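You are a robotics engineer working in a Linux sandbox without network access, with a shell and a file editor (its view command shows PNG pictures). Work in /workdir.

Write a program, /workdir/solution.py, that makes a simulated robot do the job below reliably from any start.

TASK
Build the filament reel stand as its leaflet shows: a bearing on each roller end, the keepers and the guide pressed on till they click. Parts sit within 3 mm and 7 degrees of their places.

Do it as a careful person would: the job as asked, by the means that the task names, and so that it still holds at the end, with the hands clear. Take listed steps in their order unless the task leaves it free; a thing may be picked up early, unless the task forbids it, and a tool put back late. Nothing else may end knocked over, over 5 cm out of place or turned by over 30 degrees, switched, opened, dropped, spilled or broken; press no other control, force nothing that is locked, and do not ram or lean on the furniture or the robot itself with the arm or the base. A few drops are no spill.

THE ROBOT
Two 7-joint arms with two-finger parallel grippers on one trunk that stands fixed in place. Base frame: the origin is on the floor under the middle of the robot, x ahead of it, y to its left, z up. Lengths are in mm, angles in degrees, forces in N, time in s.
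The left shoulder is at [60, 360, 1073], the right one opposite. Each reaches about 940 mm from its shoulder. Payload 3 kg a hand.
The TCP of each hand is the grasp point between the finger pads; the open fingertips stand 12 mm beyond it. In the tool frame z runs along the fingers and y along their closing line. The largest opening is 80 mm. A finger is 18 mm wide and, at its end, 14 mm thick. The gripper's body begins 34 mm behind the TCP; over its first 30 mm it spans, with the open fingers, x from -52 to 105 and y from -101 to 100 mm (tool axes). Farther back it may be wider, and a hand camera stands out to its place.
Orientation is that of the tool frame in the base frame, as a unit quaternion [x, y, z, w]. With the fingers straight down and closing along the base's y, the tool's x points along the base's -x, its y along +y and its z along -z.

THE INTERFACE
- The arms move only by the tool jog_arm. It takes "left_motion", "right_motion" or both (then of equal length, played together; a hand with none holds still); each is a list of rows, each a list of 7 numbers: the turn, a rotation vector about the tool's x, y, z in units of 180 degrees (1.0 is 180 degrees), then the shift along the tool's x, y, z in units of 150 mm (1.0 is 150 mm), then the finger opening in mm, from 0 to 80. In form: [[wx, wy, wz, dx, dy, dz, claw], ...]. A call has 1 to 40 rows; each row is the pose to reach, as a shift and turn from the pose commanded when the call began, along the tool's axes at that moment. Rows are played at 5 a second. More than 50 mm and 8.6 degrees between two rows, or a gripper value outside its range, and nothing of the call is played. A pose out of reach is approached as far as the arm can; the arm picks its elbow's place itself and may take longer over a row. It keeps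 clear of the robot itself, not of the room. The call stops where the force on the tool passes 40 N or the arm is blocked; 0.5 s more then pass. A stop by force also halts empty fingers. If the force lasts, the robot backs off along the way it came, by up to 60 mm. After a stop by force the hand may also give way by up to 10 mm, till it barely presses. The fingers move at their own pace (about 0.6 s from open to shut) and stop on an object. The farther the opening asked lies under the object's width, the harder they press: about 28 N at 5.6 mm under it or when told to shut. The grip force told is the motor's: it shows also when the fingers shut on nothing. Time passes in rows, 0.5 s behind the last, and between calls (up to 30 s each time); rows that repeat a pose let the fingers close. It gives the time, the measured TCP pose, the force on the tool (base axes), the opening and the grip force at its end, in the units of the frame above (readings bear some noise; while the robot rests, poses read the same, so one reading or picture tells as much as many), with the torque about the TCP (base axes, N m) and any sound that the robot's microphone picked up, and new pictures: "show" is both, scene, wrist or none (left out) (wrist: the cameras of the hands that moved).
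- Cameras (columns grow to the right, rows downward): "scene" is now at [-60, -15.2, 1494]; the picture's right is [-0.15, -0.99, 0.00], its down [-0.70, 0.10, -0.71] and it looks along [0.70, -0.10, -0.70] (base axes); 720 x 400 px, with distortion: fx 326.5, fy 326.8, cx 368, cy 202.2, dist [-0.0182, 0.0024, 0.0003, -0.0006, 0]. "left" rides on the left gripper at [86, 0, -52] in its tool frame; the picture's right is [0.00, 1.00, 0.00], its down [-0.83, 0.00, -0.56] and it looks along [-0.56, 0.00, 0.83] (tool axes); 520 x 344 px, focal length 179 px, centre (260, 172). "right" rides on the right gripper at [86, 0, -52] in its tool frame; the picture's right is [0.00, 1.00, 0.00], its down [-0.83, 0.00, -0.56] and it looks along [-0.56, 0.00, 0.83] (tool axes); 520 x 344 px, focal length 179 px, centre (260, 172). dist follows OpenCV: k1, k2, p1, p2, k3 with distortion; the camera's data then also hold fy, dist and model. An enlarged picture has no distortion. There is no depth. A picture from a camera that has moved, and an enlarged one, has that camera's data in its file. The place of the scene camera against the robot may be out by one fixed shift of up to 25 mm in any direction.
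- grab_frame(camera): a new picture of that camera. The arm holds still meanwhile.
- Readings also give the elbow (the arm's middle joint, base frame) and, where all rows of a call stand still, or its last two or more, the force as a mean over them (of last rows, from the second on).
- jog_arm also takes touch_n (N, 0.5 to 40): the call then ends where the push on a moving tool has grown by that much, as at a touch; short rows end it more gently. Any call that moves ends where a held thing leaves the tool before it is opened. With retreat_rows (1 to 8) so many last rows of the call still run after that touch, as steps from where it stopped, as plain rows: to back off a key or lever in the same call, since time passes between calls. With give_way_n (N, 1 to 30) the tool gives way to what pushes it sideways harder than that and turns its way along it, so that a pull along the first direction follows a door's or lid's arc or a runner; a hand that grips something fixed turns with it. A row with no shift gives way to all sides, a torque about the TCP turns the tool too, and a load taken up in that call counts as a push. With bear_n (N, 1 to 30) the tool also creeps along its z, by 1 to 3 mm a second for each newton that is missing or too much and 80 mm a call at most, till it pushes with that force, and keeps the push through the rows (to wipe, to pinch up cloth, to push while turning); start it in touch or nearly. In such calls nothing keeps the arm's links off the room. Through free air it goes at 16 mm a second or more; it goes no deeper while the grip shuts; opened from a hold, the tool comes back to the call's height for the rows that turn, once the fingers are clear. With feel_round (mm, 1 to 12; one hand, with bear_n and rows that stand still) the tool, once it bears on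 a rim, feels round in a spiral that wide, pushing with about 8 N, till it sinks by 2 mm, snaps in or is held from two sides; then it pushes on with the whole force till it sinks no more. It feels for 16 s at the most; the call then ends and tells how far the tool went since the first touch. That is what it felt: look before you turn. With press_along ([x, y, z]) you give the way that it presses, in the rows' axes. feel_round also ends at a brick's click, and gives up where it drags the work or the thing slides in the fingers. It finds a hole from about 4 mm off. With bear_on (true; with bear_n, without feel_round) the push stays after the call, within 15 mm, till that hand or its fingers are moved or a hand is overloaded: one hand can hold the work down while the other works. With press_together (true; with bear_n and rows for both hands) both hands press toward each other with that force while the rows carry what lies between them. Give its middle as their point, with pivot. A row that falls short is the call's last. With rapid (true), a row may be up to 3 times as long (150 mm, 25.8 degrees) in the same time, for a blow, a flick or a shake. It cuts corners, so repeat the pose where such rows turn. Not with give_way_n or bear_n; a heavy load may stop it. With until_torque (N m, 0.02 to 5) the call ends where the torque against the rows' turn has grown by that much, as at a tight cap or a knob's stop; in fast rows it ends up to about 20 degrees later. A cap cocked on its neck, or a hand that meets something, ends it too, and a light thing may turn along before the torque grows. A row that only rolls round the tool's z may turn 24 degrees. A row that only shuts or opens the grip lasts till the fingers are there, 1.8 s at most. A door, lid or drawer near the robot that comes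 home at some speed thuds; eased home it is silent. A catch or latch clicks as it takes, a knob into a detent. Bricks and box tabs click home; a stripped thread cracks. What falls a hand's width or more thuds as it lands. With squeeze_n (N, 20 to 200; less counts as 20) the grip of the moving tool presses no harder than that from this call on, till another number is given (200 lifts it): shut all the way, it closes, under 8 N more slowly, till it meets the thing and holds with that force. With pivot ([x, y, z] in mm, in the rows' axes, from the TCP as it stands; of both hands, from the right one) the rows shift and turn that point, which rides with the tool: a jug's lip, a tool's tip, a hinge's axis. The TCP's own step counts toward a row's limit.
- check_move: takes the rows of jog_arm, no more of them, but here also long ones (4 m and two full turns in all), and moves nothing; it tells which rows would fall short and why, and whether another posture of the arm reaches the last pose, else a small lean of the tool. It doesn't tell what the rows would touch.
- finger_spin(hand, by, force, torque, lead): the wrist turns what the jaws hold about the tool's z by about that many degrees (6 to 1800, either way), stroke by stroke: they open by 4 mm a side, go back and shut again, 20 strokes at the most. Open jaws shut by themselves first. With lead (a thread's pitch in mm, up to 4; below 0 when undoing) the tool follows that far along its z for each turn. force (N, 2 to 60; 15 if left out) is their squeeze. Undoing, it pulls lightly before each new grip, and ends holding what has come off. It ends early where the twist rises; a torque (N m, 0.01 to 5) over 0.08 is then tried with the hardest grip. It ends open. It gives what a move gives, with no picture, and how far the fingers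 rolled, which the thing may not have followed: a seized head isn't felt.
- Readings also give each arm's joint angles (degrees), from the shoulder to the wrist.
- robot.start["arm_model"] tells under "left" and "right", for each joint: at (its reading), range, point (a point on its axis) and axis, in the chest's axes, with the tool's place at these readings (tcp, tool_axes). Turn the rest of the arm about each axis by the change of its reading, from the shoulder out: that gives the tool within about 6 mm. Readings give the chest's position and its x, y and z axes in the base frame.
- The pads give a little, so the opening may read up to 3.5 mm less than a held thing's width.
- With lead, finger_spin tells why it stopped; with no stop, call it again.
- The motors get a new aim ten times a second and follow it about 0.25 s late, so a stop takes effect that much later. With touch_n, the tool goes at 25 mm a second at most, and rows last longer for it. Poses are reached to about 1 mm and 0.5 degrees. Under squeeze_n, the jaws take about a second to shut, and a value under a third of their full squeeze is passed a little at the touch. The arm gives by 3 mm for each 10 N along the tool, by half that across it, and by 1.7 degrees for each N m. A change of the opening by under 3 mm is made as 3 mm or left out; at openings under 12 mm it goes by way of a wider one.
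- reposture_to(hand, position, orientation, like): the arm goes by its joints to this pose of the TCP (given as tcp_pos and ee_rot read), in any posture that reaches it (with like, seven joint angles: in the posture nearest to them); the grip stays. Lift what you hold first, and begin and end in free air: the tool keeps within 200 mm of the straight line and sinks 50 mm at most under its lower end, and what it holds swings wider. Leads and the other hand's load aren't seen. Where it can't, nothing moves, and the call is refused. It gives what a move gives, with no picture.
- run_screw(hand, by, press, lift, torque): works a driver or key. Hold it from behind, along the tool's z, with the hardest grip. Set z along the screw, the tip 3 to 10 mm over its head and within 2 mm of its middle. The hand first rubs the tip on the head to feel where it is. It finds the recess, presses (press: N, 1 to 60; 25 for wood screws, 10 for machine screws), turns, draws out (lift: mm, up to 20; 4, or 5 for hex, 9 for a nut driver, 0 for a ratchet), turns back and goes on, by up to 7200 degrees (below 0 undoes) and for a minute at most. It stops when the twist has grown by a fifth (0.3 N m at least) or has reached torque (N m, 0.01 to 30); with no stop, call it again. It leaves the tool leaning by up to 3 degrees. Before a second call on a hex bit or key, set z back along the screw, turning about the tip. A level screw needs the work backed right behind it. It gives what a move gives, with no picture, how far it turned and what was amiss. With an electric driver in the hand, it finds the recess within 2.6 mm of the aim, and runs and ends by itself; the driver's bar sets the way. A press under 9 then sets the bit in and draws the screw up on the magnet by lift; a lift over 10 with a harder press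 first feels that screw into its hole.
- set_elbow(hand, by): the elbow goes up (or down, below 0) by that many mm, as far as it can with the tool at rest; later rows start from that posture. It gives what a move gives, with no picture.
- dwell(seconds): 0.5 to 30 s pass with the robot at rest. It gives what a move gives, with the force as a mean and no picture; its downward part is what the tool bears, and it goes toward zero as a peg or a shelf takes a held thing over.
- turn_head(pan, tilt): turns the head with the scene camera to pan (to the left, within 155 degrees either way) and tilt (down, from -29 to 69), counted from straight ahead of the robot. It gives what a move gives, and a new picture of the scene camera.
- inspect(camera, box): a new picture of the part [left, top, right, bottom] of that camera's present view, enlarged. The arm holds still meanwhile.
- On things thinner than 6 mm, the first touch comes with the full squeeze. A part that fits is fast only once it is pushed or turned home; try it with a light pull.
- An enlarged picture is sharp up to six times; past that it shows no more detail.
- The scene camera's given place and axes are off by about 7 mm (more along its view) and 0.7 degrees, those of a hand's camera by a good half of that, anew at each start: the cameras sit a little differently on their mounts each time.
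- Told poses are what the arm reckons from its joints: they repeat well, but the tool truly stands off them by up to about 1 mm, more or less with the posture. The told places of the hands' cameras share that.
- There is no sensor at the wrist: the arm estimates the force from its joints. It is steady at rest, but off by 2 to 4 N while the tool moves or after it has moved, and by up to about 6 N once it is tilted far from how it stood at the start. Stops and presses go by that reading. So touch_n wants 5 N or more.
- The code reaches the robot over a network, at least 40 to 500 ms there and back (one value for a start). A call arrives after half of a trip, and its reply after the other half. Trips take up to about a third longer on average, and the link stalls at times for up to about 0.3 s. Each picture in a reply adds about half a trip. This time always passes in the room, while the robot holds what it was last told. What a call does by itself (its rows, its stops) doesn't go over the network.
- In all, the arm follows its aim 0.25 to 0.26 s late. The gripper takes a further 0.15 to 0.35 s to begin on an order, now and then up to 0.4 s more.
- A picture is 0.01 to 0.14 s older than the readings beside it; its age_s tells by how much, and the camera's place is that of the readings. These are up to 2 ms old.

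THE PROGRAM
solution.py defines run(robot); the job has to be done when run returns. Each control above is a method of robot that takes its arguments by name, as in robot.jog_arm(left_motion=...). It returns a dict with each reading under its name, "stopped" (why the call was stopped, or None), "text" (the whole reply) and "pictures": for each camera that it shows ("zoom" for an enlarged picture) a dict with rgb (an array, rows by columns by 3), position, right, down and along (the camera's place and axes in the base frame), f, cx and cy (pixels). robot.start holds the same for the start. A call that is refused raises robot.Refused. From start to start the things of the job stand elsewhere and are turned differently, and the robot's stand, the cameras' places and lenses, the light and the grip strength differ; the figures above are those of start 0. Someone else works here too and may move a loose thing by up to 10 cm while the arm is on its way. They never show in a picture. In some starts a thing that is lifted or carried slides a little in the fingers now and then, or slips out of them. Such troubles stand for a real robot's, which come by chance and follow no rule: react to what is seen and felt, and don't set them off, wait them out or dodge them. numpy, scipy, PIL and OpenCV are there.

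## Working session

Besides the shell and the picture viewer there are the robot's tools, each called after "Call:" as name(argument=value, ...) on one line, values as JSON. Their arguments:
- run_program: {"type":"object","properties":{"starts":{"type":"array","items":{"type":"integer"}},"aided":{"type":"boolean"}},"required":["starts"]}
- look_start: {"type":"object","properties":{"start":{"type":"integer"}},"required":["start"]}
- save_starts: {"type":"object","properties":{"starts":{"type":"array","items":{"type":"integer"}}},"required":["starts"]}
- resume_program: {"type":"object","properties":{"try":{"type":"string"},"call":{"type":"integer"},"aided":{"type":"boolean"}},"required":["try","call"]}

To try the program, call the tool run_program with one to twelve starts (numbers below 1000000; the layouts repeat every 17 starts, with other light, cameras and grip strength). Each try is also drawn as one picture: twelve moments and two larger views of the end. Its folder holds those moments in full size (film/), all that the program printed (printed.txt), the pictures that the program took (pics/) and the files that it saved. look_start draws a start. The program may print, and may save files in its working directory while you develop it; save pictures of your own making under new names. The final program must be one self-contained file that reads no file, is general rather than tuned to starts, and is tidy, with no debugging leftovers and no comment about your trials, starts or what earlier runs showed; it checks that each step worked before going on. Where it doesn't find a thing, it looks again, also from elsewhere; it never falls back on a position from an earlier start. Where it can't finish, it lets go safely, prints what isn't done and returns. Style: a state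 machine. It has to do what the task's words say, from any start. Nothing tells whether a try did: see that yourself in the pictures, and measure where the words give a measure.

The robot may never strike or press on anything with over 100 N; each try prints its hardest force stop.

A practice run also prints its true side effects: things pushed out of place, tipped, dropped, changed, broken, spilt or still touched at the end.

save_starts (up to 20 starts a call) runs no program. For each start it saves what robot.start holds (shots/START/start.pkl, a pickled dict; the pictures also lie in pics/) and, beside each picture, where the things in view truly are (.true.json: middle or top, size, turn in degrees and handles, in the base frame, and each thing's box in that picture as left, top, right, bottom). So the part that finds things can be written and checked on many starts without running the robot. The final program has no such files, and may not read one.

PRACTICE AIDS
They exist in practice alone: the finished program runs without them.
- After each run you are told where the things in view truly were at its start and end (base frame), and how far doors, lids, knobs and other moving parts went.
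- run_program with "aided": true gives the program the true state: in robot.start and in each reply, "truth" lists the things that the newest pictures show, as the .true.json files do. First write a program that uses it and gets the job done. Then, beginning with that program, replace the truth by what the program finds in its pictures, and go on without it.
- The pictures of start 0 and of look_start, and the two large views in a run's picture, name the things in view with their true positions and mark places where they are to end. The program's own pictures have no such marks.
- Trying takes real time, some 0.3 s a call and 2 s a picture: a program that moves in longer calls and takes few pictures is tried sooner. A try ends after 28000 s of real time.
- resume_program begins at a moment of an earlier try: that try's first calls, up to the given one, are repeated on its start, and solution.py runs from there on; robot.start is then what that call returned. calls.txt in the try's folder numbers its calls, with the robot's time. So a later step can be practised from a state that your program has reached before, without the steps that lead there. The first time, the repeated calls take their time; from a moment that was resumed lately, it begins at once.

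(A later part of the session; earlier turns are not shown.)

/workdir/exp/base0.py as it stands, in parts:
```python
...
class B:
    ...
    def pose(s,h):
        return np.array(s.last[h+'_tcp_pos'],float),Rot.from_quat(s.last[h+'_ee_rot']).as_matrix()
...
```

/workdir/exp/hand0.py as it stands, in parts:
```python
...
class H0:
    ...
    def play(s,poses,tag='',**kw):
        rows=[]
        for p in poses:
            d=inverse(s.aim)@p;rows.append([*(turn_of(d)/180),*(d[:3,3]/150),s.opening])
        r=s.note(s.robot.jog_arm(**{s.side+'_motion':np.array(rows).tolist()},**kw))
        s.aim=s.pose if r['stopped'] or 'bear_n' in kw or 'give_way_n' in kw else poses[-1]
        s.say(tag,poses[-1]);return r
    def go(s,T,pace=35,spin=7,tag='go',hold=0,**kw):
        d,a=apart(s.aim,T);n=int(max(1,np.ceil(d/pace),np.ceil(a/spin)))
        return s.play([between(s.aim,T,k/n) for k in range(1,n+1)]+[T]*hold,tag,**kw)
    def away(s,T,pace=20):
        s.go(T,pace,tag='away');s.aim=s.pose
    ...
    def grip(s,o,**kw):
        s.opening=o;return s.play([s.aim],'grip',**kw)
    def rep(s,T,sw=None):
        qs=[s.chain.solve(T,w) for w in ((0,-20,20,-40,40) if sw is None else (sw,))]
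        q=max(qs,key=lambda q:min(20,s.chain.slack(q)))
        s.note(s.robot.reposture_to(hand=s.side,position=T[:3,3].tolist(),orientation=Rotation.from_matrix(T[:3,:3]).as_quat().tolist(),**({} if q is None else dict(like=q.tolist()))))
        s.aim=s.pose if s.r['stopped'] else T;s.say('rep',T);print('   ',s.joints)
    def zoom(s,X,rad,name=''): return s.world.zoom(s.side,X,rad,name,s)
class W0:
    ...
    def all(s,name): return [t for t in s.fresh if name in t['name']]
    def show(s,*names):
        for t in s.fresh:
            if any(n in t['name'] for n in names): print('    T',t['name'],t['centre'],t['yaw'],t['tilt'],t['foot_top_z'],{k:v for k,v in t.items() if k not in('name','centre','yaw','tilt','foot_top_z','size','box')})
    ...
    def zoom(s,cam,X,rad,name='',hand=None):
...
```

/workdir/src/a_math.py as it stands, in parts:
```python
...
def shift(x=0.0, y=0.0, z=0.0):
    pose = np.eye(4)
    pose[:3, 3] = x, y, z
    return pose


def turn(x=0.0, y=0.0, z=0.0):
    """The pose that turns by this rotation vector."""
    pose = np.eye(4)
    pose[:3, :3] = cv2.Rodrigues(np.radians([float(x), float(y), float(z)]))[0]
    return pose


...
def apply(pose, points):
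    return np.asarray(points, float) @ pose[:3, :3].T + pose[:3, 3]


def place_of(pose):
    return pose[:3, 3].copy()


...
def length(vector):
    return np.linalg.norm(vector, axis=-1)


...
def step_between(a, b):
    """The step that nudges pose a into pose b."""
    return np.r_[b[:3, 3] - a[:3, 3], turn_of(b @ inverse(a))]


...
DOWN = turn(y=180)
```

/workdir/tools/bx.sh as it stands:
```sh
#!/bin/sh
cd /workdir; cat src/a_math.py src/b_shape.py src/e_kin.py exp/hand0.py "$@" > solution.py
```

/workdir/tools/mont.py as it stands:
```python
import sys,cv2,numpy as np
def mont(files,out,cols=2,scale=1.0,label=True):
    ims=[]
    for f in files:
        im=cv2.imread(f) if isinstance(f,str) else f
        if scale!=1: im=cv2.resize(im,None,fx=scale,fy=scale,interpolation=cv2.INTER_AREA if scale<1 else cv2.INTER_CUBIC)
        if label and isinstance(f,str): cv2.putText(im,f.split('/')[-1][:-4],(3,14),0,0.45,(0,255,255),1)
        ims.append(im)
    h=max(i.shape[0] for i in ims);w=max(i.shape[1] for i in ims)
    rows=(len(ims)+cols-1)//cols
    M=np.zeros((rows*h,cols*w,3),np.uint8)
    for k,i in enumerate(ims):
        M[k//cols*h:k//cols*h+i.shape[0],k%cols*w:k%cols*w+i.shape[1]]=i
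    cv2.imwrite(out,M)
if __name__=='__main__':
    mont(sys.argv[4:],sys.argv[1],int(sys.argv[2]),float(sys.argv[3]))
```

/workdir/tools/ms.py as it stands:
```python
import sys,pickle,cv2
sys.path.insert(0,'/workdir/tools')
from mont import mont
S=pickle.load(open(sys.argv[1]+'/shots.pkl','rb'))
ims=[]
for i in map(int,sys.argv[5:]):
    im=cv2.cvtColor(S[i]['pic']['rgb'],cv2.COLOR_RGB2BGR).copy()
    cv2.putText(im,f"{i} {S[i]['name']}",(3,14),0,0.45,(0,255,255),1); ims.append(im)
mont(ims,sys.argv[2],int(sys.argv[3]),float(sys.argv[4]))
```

View /workdir/view/a.png

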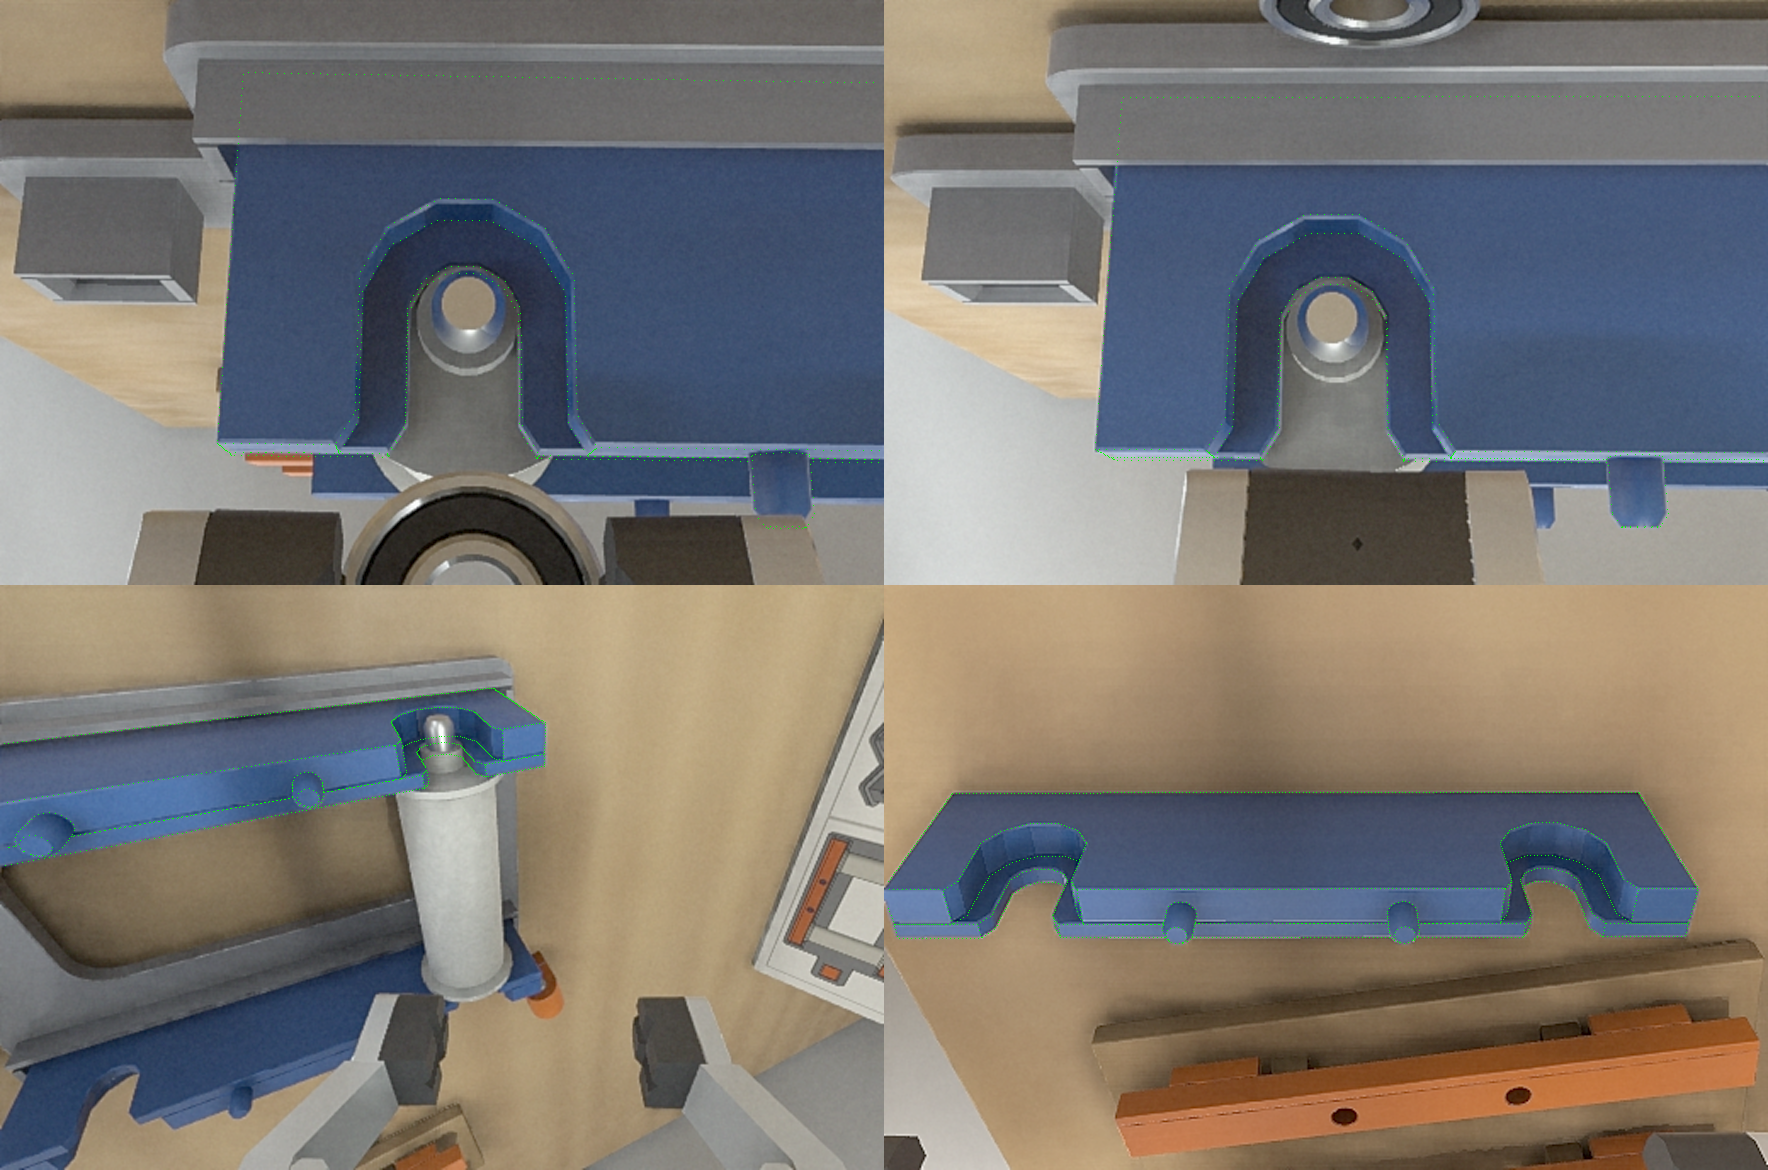

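View /workdir/view/b.png

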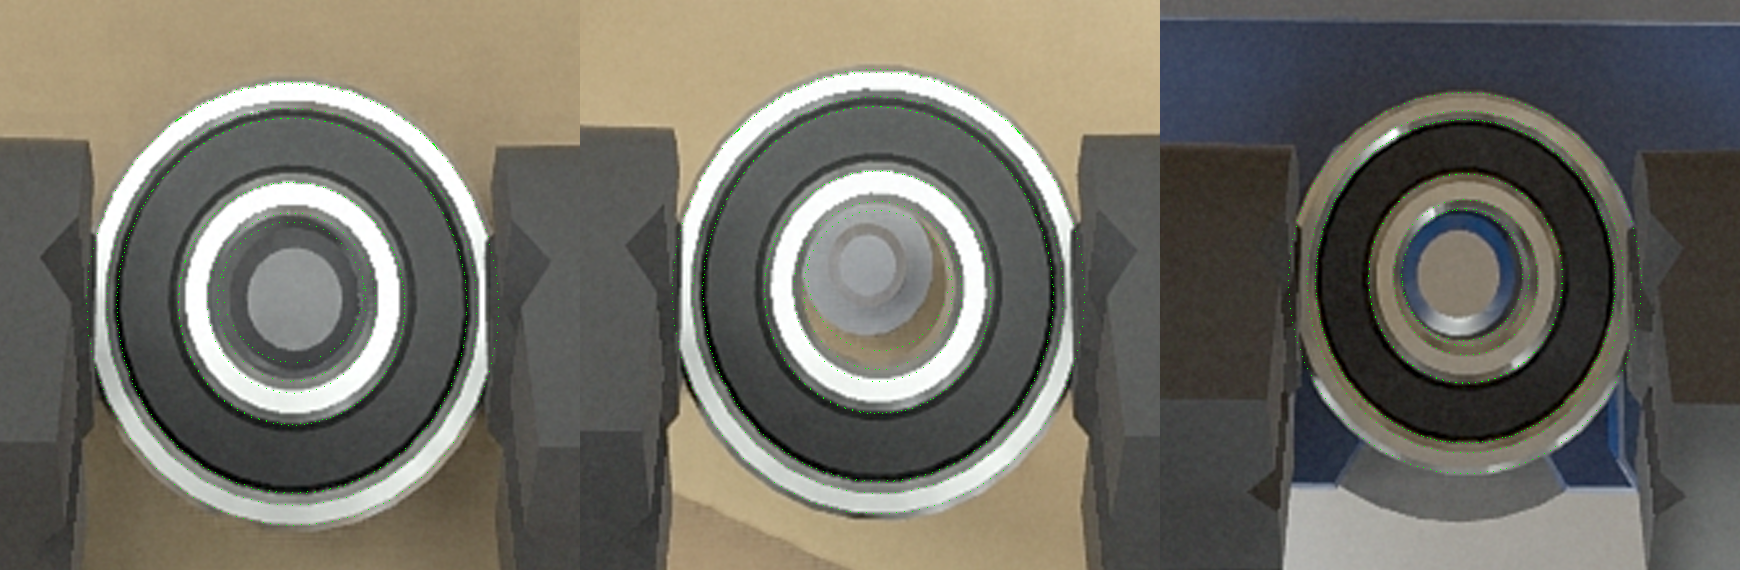

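```bash
cd /workdir; cat > exp/x7.py <<'E'
def run(robot):
    w=W0(robot);L=H0(robot,'left',w);R=H0(robot,'right',w)
    G=turn(y=55)@shift(8.5,0,-11.3)
    L.say=lambda *a:0
    for (x,y),d,o in zip(((644,96),(645,160),(699,95),(700,159)),(2.5,2.0,1.5,1.0),(18,18,18,18)):
        X=shift(x,y,765);T=X@turn(z=200 if x<660 else (240 if y<120 else -90))@DOWN@G
        L.grip(0);L.rep(shift(z=70)@T);L.go(shift(z=6)@T)
        zs=[]
        for k in range(3):
            L.go(shift(z=-4)@T,1.1,touch_n=5);zs.append(L.pose[2,3]);print('touch',L.pose[2,3]-T[2,3],L.force,bool(L.r['stopped']))
            L.go(shift(z=5)@L.aim,5);L.aim=L.pose
        L.grip(32);T[2,3]=np.mean(zs)-d;L.go(T,4);print('depth',d,np.mean(zs)-L.pose[2,3],step_between(T,L.pose))
        L.grip(o);print('grip',L.width,L.r['left_finger_force'],np.mean(zs)-L.pose[2,3]);L.go(shift(z=12)@T,3);L.go(shift(z=30)@T,20)
        def look():
            L.zoom(apply(L.pose,(-8,0,12)),35,'held');print(L.width,L.pose[2,3]-T[2,3],[(t['centre'],t['tilt']) for t in w.all('sealed') if length(np.subtract(t['centre'][:2],(x,y)))<25])
        look()
        L.play([shift(0,0,60)@T,shift(0,0,30)@T,shift(15,15,50)@T,shift(z=30)@T]);look()
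        L.go(shift(z=9)@T);L.go(shift(z=.5)@T,2.2);L.grip(32);L.go(shift(z=70)@T)
E
tools/bx.sh exp/x7.py
```

```text
(no output)
```

Call:
resume_program(try="012_start9", call=101, aided=true)

```text
start 9: the program ran to its end; ended at 308 s after 92 calls; force stops 0; side effects: none; picture: runs/017_start9/film.png
truly, at the start (base frame, mm): reel stand base middle [649.0, -92.0, 751.0], turned -89.0 degrees; side cheek middle [750.0, -59.0, 764.0], turned -87.0 degrees; side cheek middle [738.0, -257.0, 764.0], turned -6.0 degrees; reel roller middle [812.0, 161.0, 770.0], turned -91.0 degrees; black-sealed bearing middle [645.0, 160.0, 761.0], turned -91.0 degrees; black-sealed bearing middle [644.0, 96.0, 761.0], turned -91.0 degrees; reel roller middle [811.0, 91.0, 770.0], turned -91.0 degrees; black-sealed bearing middle [700.0, 159.0, 761.0], turned -91.0 degrees; black-sealed bearing middle [699.0, 95.0, 761.0], turned -91.0 degrees; guide post middle [554.0, -118.0, 767.0], turned -154.0 degrees; bearing keeper middle [665.0, -325.0, 761.0], turned 7.0 degrees; bearing keeper middle [671.0, -372.0, 761.0], turned 7.0 degrees; filament guide middle [797.0, -196.0, 754.0], turned -74.0 degrees; keeper board middle [668.0, -350.0, 750.0], turned -83.0 degrees; roller parts board middle [750.0, 126.0, 752.0], turned -91.0 degrees
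truly, at the end (base frame, mm): reel stand base middle [683.0, -100.0, 751.0], turned -179.0 degrees; side cheek middle [701.0, -148.0, 771.0], turned -179.0 degrees; side cheek middle [700.0, -52.0, 771.0], turned 1.0 degrees; reel roller middle [756.0, -99.0, 774.0], turned -179.0 degrees; black-sealed bearing middle [645.0, 160.0, 761.0], turned -85.0 degrees; black-sealed bearing middle [645.0, 96.0, 761.0], turned -85.0 degrees; reel roller middle [646.0, -101.0, 774.0], turned -179.0 degrees; black-sealed bearing middle [700.0, 159.0, 761.0], turned -91.0 degrees; black-sealed bearing middle [700.0, 96.0, 761.0], turned -92.0 degrees; guide post middle [554.0, -118.0, 767.0], turned -154.0 degrees; bearing keeper middle [665.0, -325.0, 761.0], turned 7.0 degrees; bearing keeper middle [671.0, -372.0, 761.0], turned 7.0 degrees; filament guide middle [797.0, -196.0, 754.0], turned -74.0 degrees; roller parts board middle [750.0, 127.0, 752.0], turned -91.0 degrees; keeper board middle [668.0, -350.0, 750.0], turned -83.0 degrees; sun gear middle [827.0, 408.0, 780.0], turned -90.0 degrees
    [  30.9   30.7   -0.4  116.9 -101.6   39.9  -39.9]
touch 0.7557938927767509 [-1.1  1.8 -0.4] True
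touch 0.6557938927767282 [-1.6  0.5  0. ] True
touch 0.35579389277665996 [-2.3  1.2 -2.4] True
depth 2.5 1.7333333333334622 [ 0.22 -0.1   0.77  0.36 -0.36  0.14]
grip 20.4 14.3 1.8333333333333712
20.4 30.66666666666663 [([644.0, 96.0, 792.0], 0)]
20.4 31.16666666666663 [([644.0, 97.0, 792.0], 0)]
    [  24.    27.6    0.2  122.  -111.1   37.9  -35.2]
touch 0.5557938927767054 [ 0.4  1.4 -1.4] True
touch 0.5557938927767054 [-2.8  0.6 -1.9] True
touch 0.5557938927767054 [-0.5  0.6 -2.1] True
depth 2.0 1.7999999999999545 [ 0.12  0.2   0.2  -0.31 -0.11  0.09]
grip 20.4 14.3 2.1000000000000227
20.4 30.0 [([645.0, 160.0, 792.0], 3)]
20.4 29.799999999999955 [([645.0, 161.0, 792.0], 3)]
    [ 35.1  47.8  -0.4  86.7 -60.5  69.3 -49.6]
touch 0.4557938927766827 [-1.7  0.2 -0.5] True
touch 0.5557938927767054 [-0.6  1.  -2.6] True
touch 0.4557938927766827 [-0.7  0.9 -1.5] True
depth 1.5 1.1333333333334394 [-0.31  0.49  0.37 -0.14  0.01  0.04]
grip 18.2 0.4 0.33333333333337123
18.0 29.86666666666656 [([700.0, 95.0, 761.0], 0)]
18.0 30.066666666666606 [([700.0, 95.0, 761.0], 0)]
    [ 31.9  57.2  -2.3  68.5 -43.3  89.5 -44.9]
touch 2.35579389277666 [-0.8 -0.3  1.2] True
touch 3.0557938927767054 [-0.6  0.   1.3] True
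touch 2.5557938927767054 [-2.  -2.2  3.2] True
depth 1.0 -0.10000000000002274 [ 0.5  -0.62  1.1  -0.17 -0.18  0.18]
grip 18.0 0.0 -0.2999999999999545
18.0 29.699999999999932 [([700.0, 159.0, 761.0], 0)]
18.0 30.699999999999932 [([700.0, 159.0, 761.0], 0)]
```

```bash
cd /workdir; cat > exp/x8.py <<'E'
def run(robot):
    w=W0(robot);L=H0(robot,'left',w);R=H0(robot,'right',w)
    G=turn(y=55)@shift(8.5,0,-11.3)
    L.say=lambda *a:0
    for (x,y),d,(px,py) in zip(((644,96),(645,160)),(2.4,2.8),((644.6,-47),(756.2,-45.5))):
        X=shift(x,y,765);T=X@turn(z=200)@DOWN@G
        L.grip(0);L.rep(shift(z=70)@T);L.go(shift(z=6)@T)
        L.go(shift(z=-4)@T,1.1,touch_n=7);z=L.pose[2,3];print('touch',L.pose[2,3]-T[2,3],L.force)
        L.go(shift(z=5)@L.aim,5);L.aim=L.pose
        L.grip(32);T[2,3]=z-d;L.go(T,4);L.grip(17);print('grip',L.width,L.r['left_finger_force'],z-L.pose[2,3]);L.go(shift(z=12)@T,3);L.go(shift(z=70)@T,20)
        def look(n):
            L.zoom((px,-47,775),45,n)
            print(n,place_of(L.pose)-place_of(S),L.force,[(t['name'][-7:],t['centre'],t['yaw'],t['tilt']) for t in w.fresh if (abs(t['centre'][0]-px)<12 or 670<t['centre'][0]<710) and -110<t['centre'][1]<0],[l for l in L.r['text'].split('\n') if 'sound' in l or 'heard' in l])
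        S=shift(px,py,774)@turn(z=-89.2)@DOWN@turn(y=-35)@shift(8.5,0,-11.3)
        L.rep(shift(0,20,80)@S,0);L.go(shift(0,20,0)@S);L.go(shift(0,7,0)@S,10);look('front')
        L.play([shift((-1)**k*1.1,v,0)@S for k,v in enumerate(np.arange(6,2.9,-.3))]+[shift(0,2.5,0)@S]);look('wig')
        L.go(shift(0,.3,0)@S);look('in')
        L.grip(30);look('open')
        L.go(shift(0,7,0)@S,5);L.grip(0);look('back')
        for v in (2.2,0,-2.1): L.go(shift(0,v,0)@S,2.2);look(str(v))
        L.go(shift(0,10,0)@S,3);L.go(shift(0,15,30)@S);look('end');L.go(shift(0,15,80)@S)
    L.rep(shift(420,380,1000)@DOWN)
E
tools/bx.sh exp/x8.py
```

```text
(no output)
```

Call:
resume_program(try="012_start9", call=101, aided=true)

```text
start 9: the program ran to its end; ended at 286 s after 85 calls; force stops 0; side effects: none; picture: runs/018_start9/film.png
truly, at the start (base frame, mm): reel stand base middle [649.0, -92.0, 751.0], turned -89.0 degrees; side cheek middle [750.0, -59.0, 764.0], turned -87.0 degrees; side cheek middle [738.0, -257.0, 764.0], turned -6.0 degrees; reel roller middle [812.0, 161.0, 770.0], turned -91.0 degrees; black-sealed bearing middle [645.0, 160.0, 761.0], turned -91.0 degrees; black-sealed bearing middle [644.0, 96.0, 761.0], turned -91.0 degrees; reel roller middle [811.0, 91.0, 770.0], turned -91.0 degrees; black-sealed bearing middle [700.0, 159.0, 761.0], turned -91.0 degrees; black-sealed bearing middle [699.0, 95.0, 761.0], turned -91.0 degrees; guide post middle [554.0, -118.0, 767.0], turned -154.0 degrees; bearing keeper middle [665.0, -325.0, 761.0], turned 7.0 degrees; bearing keeper middle [671.0, -372.0, 761.0], turned 7.0 degrees; filament guide middle [797.0, -196.0, 754.0], turned -74.0 degrees; keeper board middle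 [668.0, -350.0, 750.0], turned -83.0 degrees; roller parts board middle [750.0, 126.0, 752.0], turned -91.0 degrees
truly, at the end (base frame, mm): reel stand base middle [683.0, -101.0, 751.0], turned -180.0 degrees; side cheek middle [701.0, -150.0, 772.0], turned -180.0 degrees; side cheek middle [700.0, -53.0, 771.0], turned 0.0 degrees; reel roller middle [756.0, -102.0, 774.0], turned -180.0 degrees; black-sealed bearing middle [755.0, -27.0, 743.0], turned 22.0 degrees; black-sealed bearing middle [645.0, -51.0, 773.0], turned 0.0 degrees; reel roller middle [646.0, -103.0, 774.0], turned -180.0 degrees; black-sealed bearing middle [700.0, 159.0, 761.0], turned -91.0 degrees; black-sealed bearing middle [699.0, 95.0, 761.0], turned -91.0 degrees; guide post middle [554.0, -118.0, 767.0], turned -154.0 degrees; bearing keeper middle [665.0, -325.0, 761.0], turned 7.0 degrees; bearing keeper middle [671.0, -372.0, 761.0], turned 7.0 degrees; filament guide middle [797.0, -196.0, 754.0], turned -74.0 degrees; keeper board middle [668.0, -350.0, 750.0], turned -83.0 degrees
d base', [683.0, -100.0, 751.0], -179.0, 0), ('e cheek', [700.0, -52.0, 771.0], 1.0, 0), ('bearing', [645.0, -51.0, 773.0], 1.0, 90), (' roller', [646.0, -102.0, 774.0], -179.0, 90)] []
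    [  25.1   27.6   -0.9  121.9 -110.3   37.6  -35.4]
touch 0.5557938927767054 [-0.9  0.4 -1.2]
grip 20.4 18.0 2.3999999999999773
    [ 23.8  53.5  -0.7  73.   45.8  47.6 -96.1]
front [-0.01  6.66 -0.48] [ 0.2 -0.4  1.1] [('nd base', [683.0, -100.0, 751.0], -179.0, 0), ('e cheek', [700.0, -52.0, 771.0], 1.0, 0), (' roller', [756.0, -100.0, 774.0], -179.0, 90), ('bearing', [757.0, -40.0, 773.0], 1.0, 90)] []
wig [-0.11  2.86  0.82] [-0.3  1.   3.2] [('nd base', [683.0, -101.0, 751.0], -179.0, 0), ('e cheek', [700.0, -54.0, 772.0], 1.0, 4), (' roller', [756.0, -101.0, 774.0], -179.0, 90), ('bearing', [756.0, -44.0, 774.0], 0.0, 86)] []
in [0.09 1.76 0.62] [-0.6  5.7  4.6] [('nd base', [683.0, -101.0, 751.0], -180.0, 0), ('e cheek', [700.0, -55.0, 772.0], 0.0, 4), (' roller', [756.0, -102.0, 774.0], -180.0, 90), ('bearing', [757.0, -45.0, 774.0], 0.0, 86)] []
open [-0.21  0.56 -0.28] [0.8 1.3 2.9] [('nd base', [683.0, -101.0, 751.0], -180.0, 0), ('e cheek', [700.0, -53.0, 771.0], 0.0, 0), (' roller', [756.0, -102.0, 774.0], -180.0, 90), ('bearing', [755.0, -27.0, 743.0], 22.0, 180)] []
back [-0.31  6.56 -0.38] [-1.  -0.3  1.7] [('nd base', [683.0, -101.0, 751.0], -180.0, 0), ('e cheek', [700.0, -53.0, 771.0], 0.0, 0), (' roller', [756.0, -102.0, 774.0], -180.0, 90), ('bearing', [755.0, -27.0, 743.0], 22.0, 180)] []
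2.2 [-0.21  1.46  0.12] [-0.5 -0.2  3. ] [('nd base', [683.0, -101.0, 751.0], -180.0, 0), ('e cheek', [700.0, -53.0, 771.0], 0.0, 0), (' roller', [756.0, -102.0, 774.0], -180.0, 90), ('bearing', [755.0, -27.0, 743.0], 22.0, 180)] []
0 [-0.71 -0.44 -0.18] [-0.5  1.8  3.5] [('nd base', [683.0, -101.0, 751.0], -180.0, 0), ('e cheek', [700.0, -53.0, 771.0], 0.0, 0), (' roller', [756.0, -102.0, 774.0], -180.0, 90), ('bearing', [755.0, -27.0, 743.0], 22.0, 180)] []
-2.1 [-0.01 -2.04  0.12] [-0.3  1.8  2.9] [('nd base', [683.0, -101.0, 751.0], -180.0, 0), ('e cheek', [700.0, -54.0, 772.0], 0.0, 3), (' roller', [756.0, -102.0, 774.0], -180.0, 90), ('bearing', [755.0, -27.0, 743.0], 22.0, 180)] []
end [ 0.09 14.76 30.02] [ 0.7 -2.3  3.1] [('nd base', [683.0, -101.0, 751.0], -180.0, 0), ('e cheek', [700.0, -53.0, 771.0], 0.0, 0), (' roller', [756.0, -102.0, 774.0], -180.0, 90), ('bearing', [755.0, -27.0, 743.0], 22.0, 180)] []
    [-39.8 -34.   37.6 156.7  24.8  54.3 -22.5]
```

```bash
cd /workdir; python tools/ms.py runs/018_start9 view/a.png 4 0.9 0 2 3 8 9 11 12 17; cat runs/018_start9/printed.txt | sed 's/\.0\b//g' | cut -c1-250 | head -14; tail -1 runs/018_start9/calls.txt
```

```text
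    [  30.9   30.7   -0.4  116.9 -101.6   39.9  -39.9]
touch 0.7557938927767509 [-0.9  1.3  0.1]
grip 20.4 18.2 2.6000000000000227
    [  26.7   36.7    2.5  102.3   55.3   35.7 -105.4]
front [ 0.19  7.36 -0.38] [-0.2  1.2  2.1] [('nd base', [683, -100, 751], -179, 0), ('e cheek', [700, -52, 771], 1, 0), ('bearing', [645, -41, 773], 2, 91), (' roller', [646, -101, 774], -179, 90)] []
wig [0.29 3.16 0.32] [-1.1  0.3  2.2] [('nd base', [683, -100, 751], -179, 0), ('e cheek', [700, -52, 771], 1, 0), ('bearing', [645, -45, 774], 2, 91), (' roller', [646, -101, 774], -179, 90)] []
in [0.29 0.56 0.22] [1.4 1.7 3.5] [('nd base', [683, -100, 751], -179, 0), ('e cheek', [700, -52, 772], 1, 1), ('bearing', [645, -47, 774], 2, 91), (' roller', [646, -101, 774], -179, 90)] []
open [0.19 0.46 0.32] [1.7 1.6 3.7] [('nd base', [683, -100, 751], -179, 0), ('e cheek', [700, -52, 772], 1, 1), ('bearing', [645, -48, 774], 3, 90), (' roller', [646, -101, 774], -179, 90)] []
back [-0.01  7.26 -0.18] [ 0.2 -0.8  1.4] [('nd base', [683, -100, 751], -179, 0), ('e cheek', [700, -52, 771], 1, 0), ('bearing', [645, -48, 773], 3, 91), (' roller', [646, -101, 774], -179, 90)] []
2.2 [ 0.19  2.66 -0.08] [ 1.4 -1.3  1. ] [('nd base', [683, -100, 751], -179, 0), ('e cheek', [700, -52, 771], 1, 0), ('bearing', [645, -49, 773], 1, 90), (' roller', [646, -101, 774], -179, 90)] []
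0 [0.09 0.06 0.52] [0.6 1.5 0.4] [('nd base', [683, -100, 751], -179, 0), ('e cheek', [700, -53, 772], 1, 1), ('bearing', [645, -51, 774], 0, 89), (' roller', [646, -102, 774], -179, 90)] []
-2.1 [ 0.19 -0.44  0.52] [0.3 3.6 2.5] [('nd base', [683, -100, 751], -179, 0), ('e cheek', [700, -53, 772], 1, 3), ('bearing', [645, -52, 774], 0, 87), (' roller', [646, -102, 774], -179, 90)] []
end [-0.11 14.86 29.92] [-1.   1.7  1.5] [('nd base', [683, -100, 751], -179, 0), ('e cheek', [700, -52, 771], 1, 0), ('bearing', [645, -51, 773], 1, 90), (' roller', [646, -102, 774], -179, 90)] []
    [  25.1   27.6   -0.9  121.9 -110.3   37.6  -35.4]
186 285.9 s reposture_to
```

View /workdir/view/a.png

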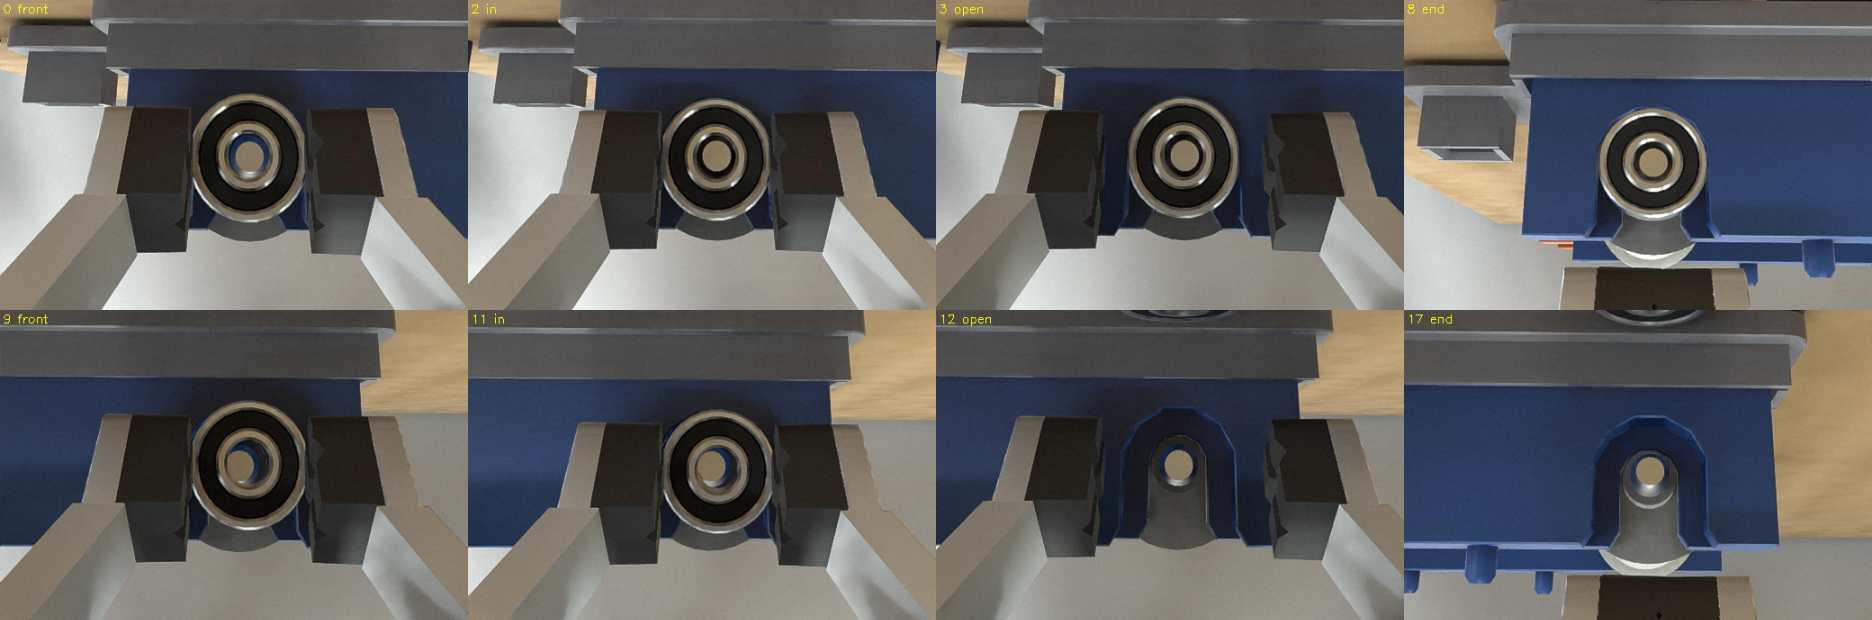

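```bash
cd /workdir; cat > exp/x9.py <<'E'
def run(robot):
    w=W0(robot);L=H0(robot,'left',w);R=H0(robot,'right',w)
    B=shift(700.5,-101.3,740)@turn(z=180)
    jobs=[('keeper',shift(665,-325,761)@turn(z=7)@shift(0,-1.5),B@turn(z=180)@shift(0,48.2,48),shift(0,1.6,13.5)@DOWN,32),
          ('post',shift(554,-118,740)@turn(z=26),B@shift(106,0,8)@turn(z=180),shift(0,0,44)@DOWN,32),
          ('filament',shift(797,-196,740)@turn(z=-74),B@shift(106,0,54)@turn(z=180),shift(0,0,16)@DOWN,34)]
    for name,X,Y,G,o in jobs:
        say=R.say;R.say=lambda *a:0
        R.grip(o);R.rep(shift(z=80)@X@G,0);R.go(shift(z=25)@X@G);R.zoom(place_of(X@G),110,name+' pre');R.go(X@G,10,touch_n=10);R.grip(0);R.go(shift(z=90)@R.aim,20)
        R.rep(shift(z=50)@Y@G,0);R.go(shift(z=17 if name=='post' else 11)@Y@G);R.zoom(place_of(Y@G),120 if name=='keeper' else 70,name+' above');w.show(name)
        R.say=say
        R.go(shift(z=-2)@Y@G,2,touch_n=7);R.zoom(place_of(Y@G),120 if name=='keeper' else 70,name+' touch');w.show(name)
        for f in (8,16,28):
            R.play([R.aim]*5,'bear',bear_n=f,give_way_n=4)
        R.zoom(place_of(Y@G),120 if name=='keeper' else 70,name+' pressed');w.show(name)
        R.say=lambda *a:0
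        R.grip(o);R.away(shift(z=50)@R.aim);R.zoom(place_of(Y@G),110,name+' done');w.show(name,'base');R.say=say
E
tools/bx.sh exp/x9.py
```

```text
(no output)
```

Call:
resume_program(try="018_start9", call=186, aided=true)

```text
start 9: the program ran to its end; ended at 388 s after 72 calls; force stops 0; side effects: none; picture: runs/019_start9/film.png
truly, at the start (base frame, mm): reel stand base middle [649.0, -92.0, 751.0], turned -89.0 degrees; side cheek middle [750.0, -59.0, 764.0], turned -87.0 degrees; side cheek middle [738.0, -257.0, 764.0], turned -6.0 degrees; reel roller middle [812.0, 161.0, 770.0], turned -91.0 degrees; black-sealed bearing middle [645.0, 160.0, 761.0], turned -91.0 degrees; black-sealed bearing middle [644.0, 96.0, 761.0], turned -91.0 degrees; reel roller middle [811.0, 91.0, 770.0], turned -91.0 degrees; black-sealed bearing middle [700.0, 159.0, 761.0], turned -91.0 degrees; black-sealed bearing middle [699.0, 95.0, 761.0], turned -91.0 degrees; guide post middle [554.0, -118.0, 767.0], turned -154.0 degrees; bearing keeper middle [665.0, -325.0, 761.0], turned 7.0 degrees; bearing keeper middle [671.0, -372.0, 761.0], turned 7.0 degrees; filament guide middle [797.0, -196.0, 754.0], turned -74.0 degrees; keeper board middle [668.0, -350.0, 750.0], turned -83.0 degrees; roller parts board middle [750.0, 126.0, 752.0], turned -91.0 degrees
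truly, at the end (base frame, mm): reel stand base middle [684.0, -101.0, 751.0], turned 180.0 degrees; side cheek middle [701.0, -149.0, 772.0], turned 180.0 degrees; side cheek middle [701.0, -53.0, 771.0], turned 0.0 degrees; reel roller middle [756.0, -102.0, 774.0], turned -180.0 degrees; reel roller middle [647.0, -102.0, 774.0], turned -180.0 degrees; black-sealed bearing middle [700.0, 159.0, 761.0], turned -91.0 degrees; black-sealed bearing middle [699.0, 95.0, 761.0], turned -91.0 degrees; guide post middle [595.0, -101.0, 775.0], turned 180.0 degrees; bearing keeper middle [701.0, -51.0, 789.0], turned 0.0 degrees; bearing keeper middle [671.0, -372.0, 761.0], turned 7.0 degrees; filament guide middle [595.0, -101.0, 808.0], turned 0.0 degrees; keeper board middle [668.0, -350.0, 750.0], turned -83.0 degrees; roller parts board middle [750.0, 127.0, 752.0], turned -91.0 degrees
0, -51.0, 789.0] 0.0 0 [781.0, 797.0] {}
    T bearing keeper [671.0, -372.0, 761.0] 7.0 0 [753.0, 769.0] {}
    T keeper board [668.0, -350.0, 750.0] -83.0 0 [740.0, 760.0] {}
    T reel stand base [684.0, -101.0, 751.0] -180.0 0 [740.0, 762.0] {}
    T bearing keeper [701.0, -51.0, 789.0] 0.0 0 [781.0, 797.0] {}
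    T bearing keeper [671.0, -372.0, 761.0] 7.0 0 [753.0, 769.0] {}
    T keeper board [668.0, -350.0, 750.0] -83.0 0 [740.0, 760.0] {}
    [ 25.9  18.8   0.2 127.7  -0.4  33.1   0.5]
    [ 25.9  27.2  -0.1 117.8   0.   34.9  25.9]
    T guide post [594.0, -101.0, 792.0] -180.0 0 [765.0, 819.0] {}
go right t 340.0 at [ 594.8 -101.3  792.4] err [ 0.3 -0.   2.4  0.   0.   0. ] F [2.  0.8 0.9] w 13.2 38.2 | stopped in row 10 (right hand): the force on the tool changed by as much as was asked; the commanded pose now lies on the row's line, as far along as the tool got | 
    T guide post [594.0, -101.0, 775.0] -180.0 0 [748.0, 802.0] {}
bear right t 343.5 at [ 595.  -101.   792.3] err [ 0.2   0.3  -0.1   0.   -0.11 -0.11] F [ 1.  -1.   8.5] w 13.2 38.0 | None | 
bear right t 345.5 at [ 595.2 -101.1  792.2] err [ 0.2  -0.1  -0.1   0.11 -0.    0.  ] F [-0.8 -0.3 14.9] w 13.2 38.4 | None | 
bear right t 347.5 at [ 595.3 -101.   792.1] err [ 0.1   0.1  -0.1   0.11 -0.11 -0.  ] F [-2.2 -1.  26.6] w 13.2 38.0 | None | 
    T guide post [595.0, -101.0, 775.0] -180.0 0 [748.0, 802.0] {}
    T reel stand base [684.0, -101.0, 751.0] -180.0 0 [740.0, 762.0] {}
    T guide post [595.0, -101.0, 775.0] -180.0 0 [748.0, 802.0] {}
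    [13.3 54.1 -1.1 70.2  0.9 56.  86.2]
    [ 25.1  25.2   0.7 117.7  -0.4  37.3  26.2]
    T filament guide [595.0, -101.0, 820.0] 0.0 0 [806.0, 834.0] {}
go right t 373.6 at [ 595.  -101.1  810.9] err [ 0.5   0.2   2.9   0.    0.   -0.23] F [ 0.5 -0.1  5.5] w 17.4 37.5 | None | 
    T filament guide [596.0, -101.0, 809.0] 0.0 0 [795.0, 823.0] {}
bear right t 376.9 at [ 595.  -100.6  810.8] err [ 0.5   0.7   2.8   0.   -0.11 -0.23] F [ 0.5 -0.4  7.8] w 17.4 38.1 | None | 
bear right t 378.9 at [ 595.1 -100.8  809.3] err [ 0.1  -0.2  -1.5   0.    0.11 -0.  ] F [-1.6 -0.6 15.2] w 17.4 38.1 | None | heard: snap
bear right t 380.9 at [ 594.9 -100.8  809.1] err [-0.2   0.   -0.2   0.11 -0.46  0.  ] F [-1.6 -1.7 26.2] w 17.4 37.5 | None | 
    T filament guide [596.0, -101.0, 808.0] 0.0 0 [793.0, 822.0] {}
    T reel stand base [684.0, -101.0, 751.0] 180.0 0 [740.0, 762.0] {}
    T filament guide [595.0, -101.0, 808.0] 0.0 0 [794.0, 822.0] {}
```

```bash
cd /workdir; python tools/ms.py runs/019_start9 view/a.png 4 0.9 0 1 3 4 5 6 8 9 10 11 13 14; cat runs/019_start9/printed.txt | sed 's/\.0\b//g' | grep -v 'board\|-372'| cut -c1-330 | head -22
```

```text
    [  3.6  27.5  -0.3 114.8   0.1  37.9  -3.9]
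    [25.4 43.5  0.3 87.  -0.2 49.6 25.9]
    T bearing keeper [700, -52, 799] 0 0 [791, 807] {}
go right t 307.4 at [700.8 -51.2 803.9] err [ 0.3   0.3   4.4   0.    0.11 -0.11] F [1.4 1.  0.5] w 14.4 38 | stopped in row 7 (right hand): the force on the tool changed by as much as was asked; the commanded pose now lies on the row's line, as far along as the tool got | 
    T bearing keeper [700, -51, 790] 0 0 [782, 798] {}
bear right t 310.8 at [701.2 -51.1 803.8] err [ 0.4   0.1  -0.1  -0.11  0.    0.  ] F [ 0.9 -0.1  6.7] w 14.4 38.1 | None | 
bear right t 312.7 at [701.2 -51.  803.6] err [ 0.    0.1  -0.2   0.11 -0.   -0.  ] F [-2.  -0.3 15.3] w 14.4 38 | None | 
bear right t 314.7 at [701.1 -51.1 802.4] err [-0.1  -0.1  -1.2   0.23 -0.46 -0.  ] F [-2.  -1.1 26.1] w 14.4 37.3 | None | heard: snap
    T bearing keeper [701, -51, 789] 0 0 [781, 797] {}
    T reel stand base [684, -101, 751] -180 0 [740, 762] {}
    T bearing keeper [701, -51, 789] 0 0 [781, 797] {}
    [ 25.9  18.8   0.2 127.7  -0.4  33.1   0.5]
    [ 25.9  27.2  -0.1 117.8   0.   34.9  25.9]
    T guide post [594, -101, 792] -180 0 [765, 819] {}
go right t 340 at [ 594.8 -101.3  792.4] err [ 0.3 -0.   2.4  0.   0.   0. ] F [2.  0.8 0.9] w 13.2 38.2 | stopped in row 10 (right hand): the force on the tool changed by as much as was asked; the commanded pose now lies on the row's line, as far along as the tool got | 
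    T guide post [594, -101, 775] -180 0 [748, 802] {}
bear right t 343.5 at [ 595.  -101.   792.3] err [ 0.2   0.3  -0.1   0.   -0.11 -0.11] F [ 1.  -1.   8.5] w 13.2 38 | None | 
bear right t 345.5 at [ 595.2 -101.1  792.2] err [ 0.2  -0.1  -0.1   0.11 -0.    0.  ] F [-0.8 -0.3 14.9] w 13.2 38.4 | None | 
bear right t 347.5 at [ 595.3 -101.   792.1] err [ 0.1   0.1  -0.1   0.11 -0.11 -0.  ] F [-2.2 -1.  26.6] w 13.2 38 | None | 
    T guide post [595, -101, 775] -180 0 [748, 802] {}
    T reel stand base [684, -101, 751] -180 0 [740, 762] {}
    T guide post [595, -101, 775] -180 0 [748, 802] {}
```

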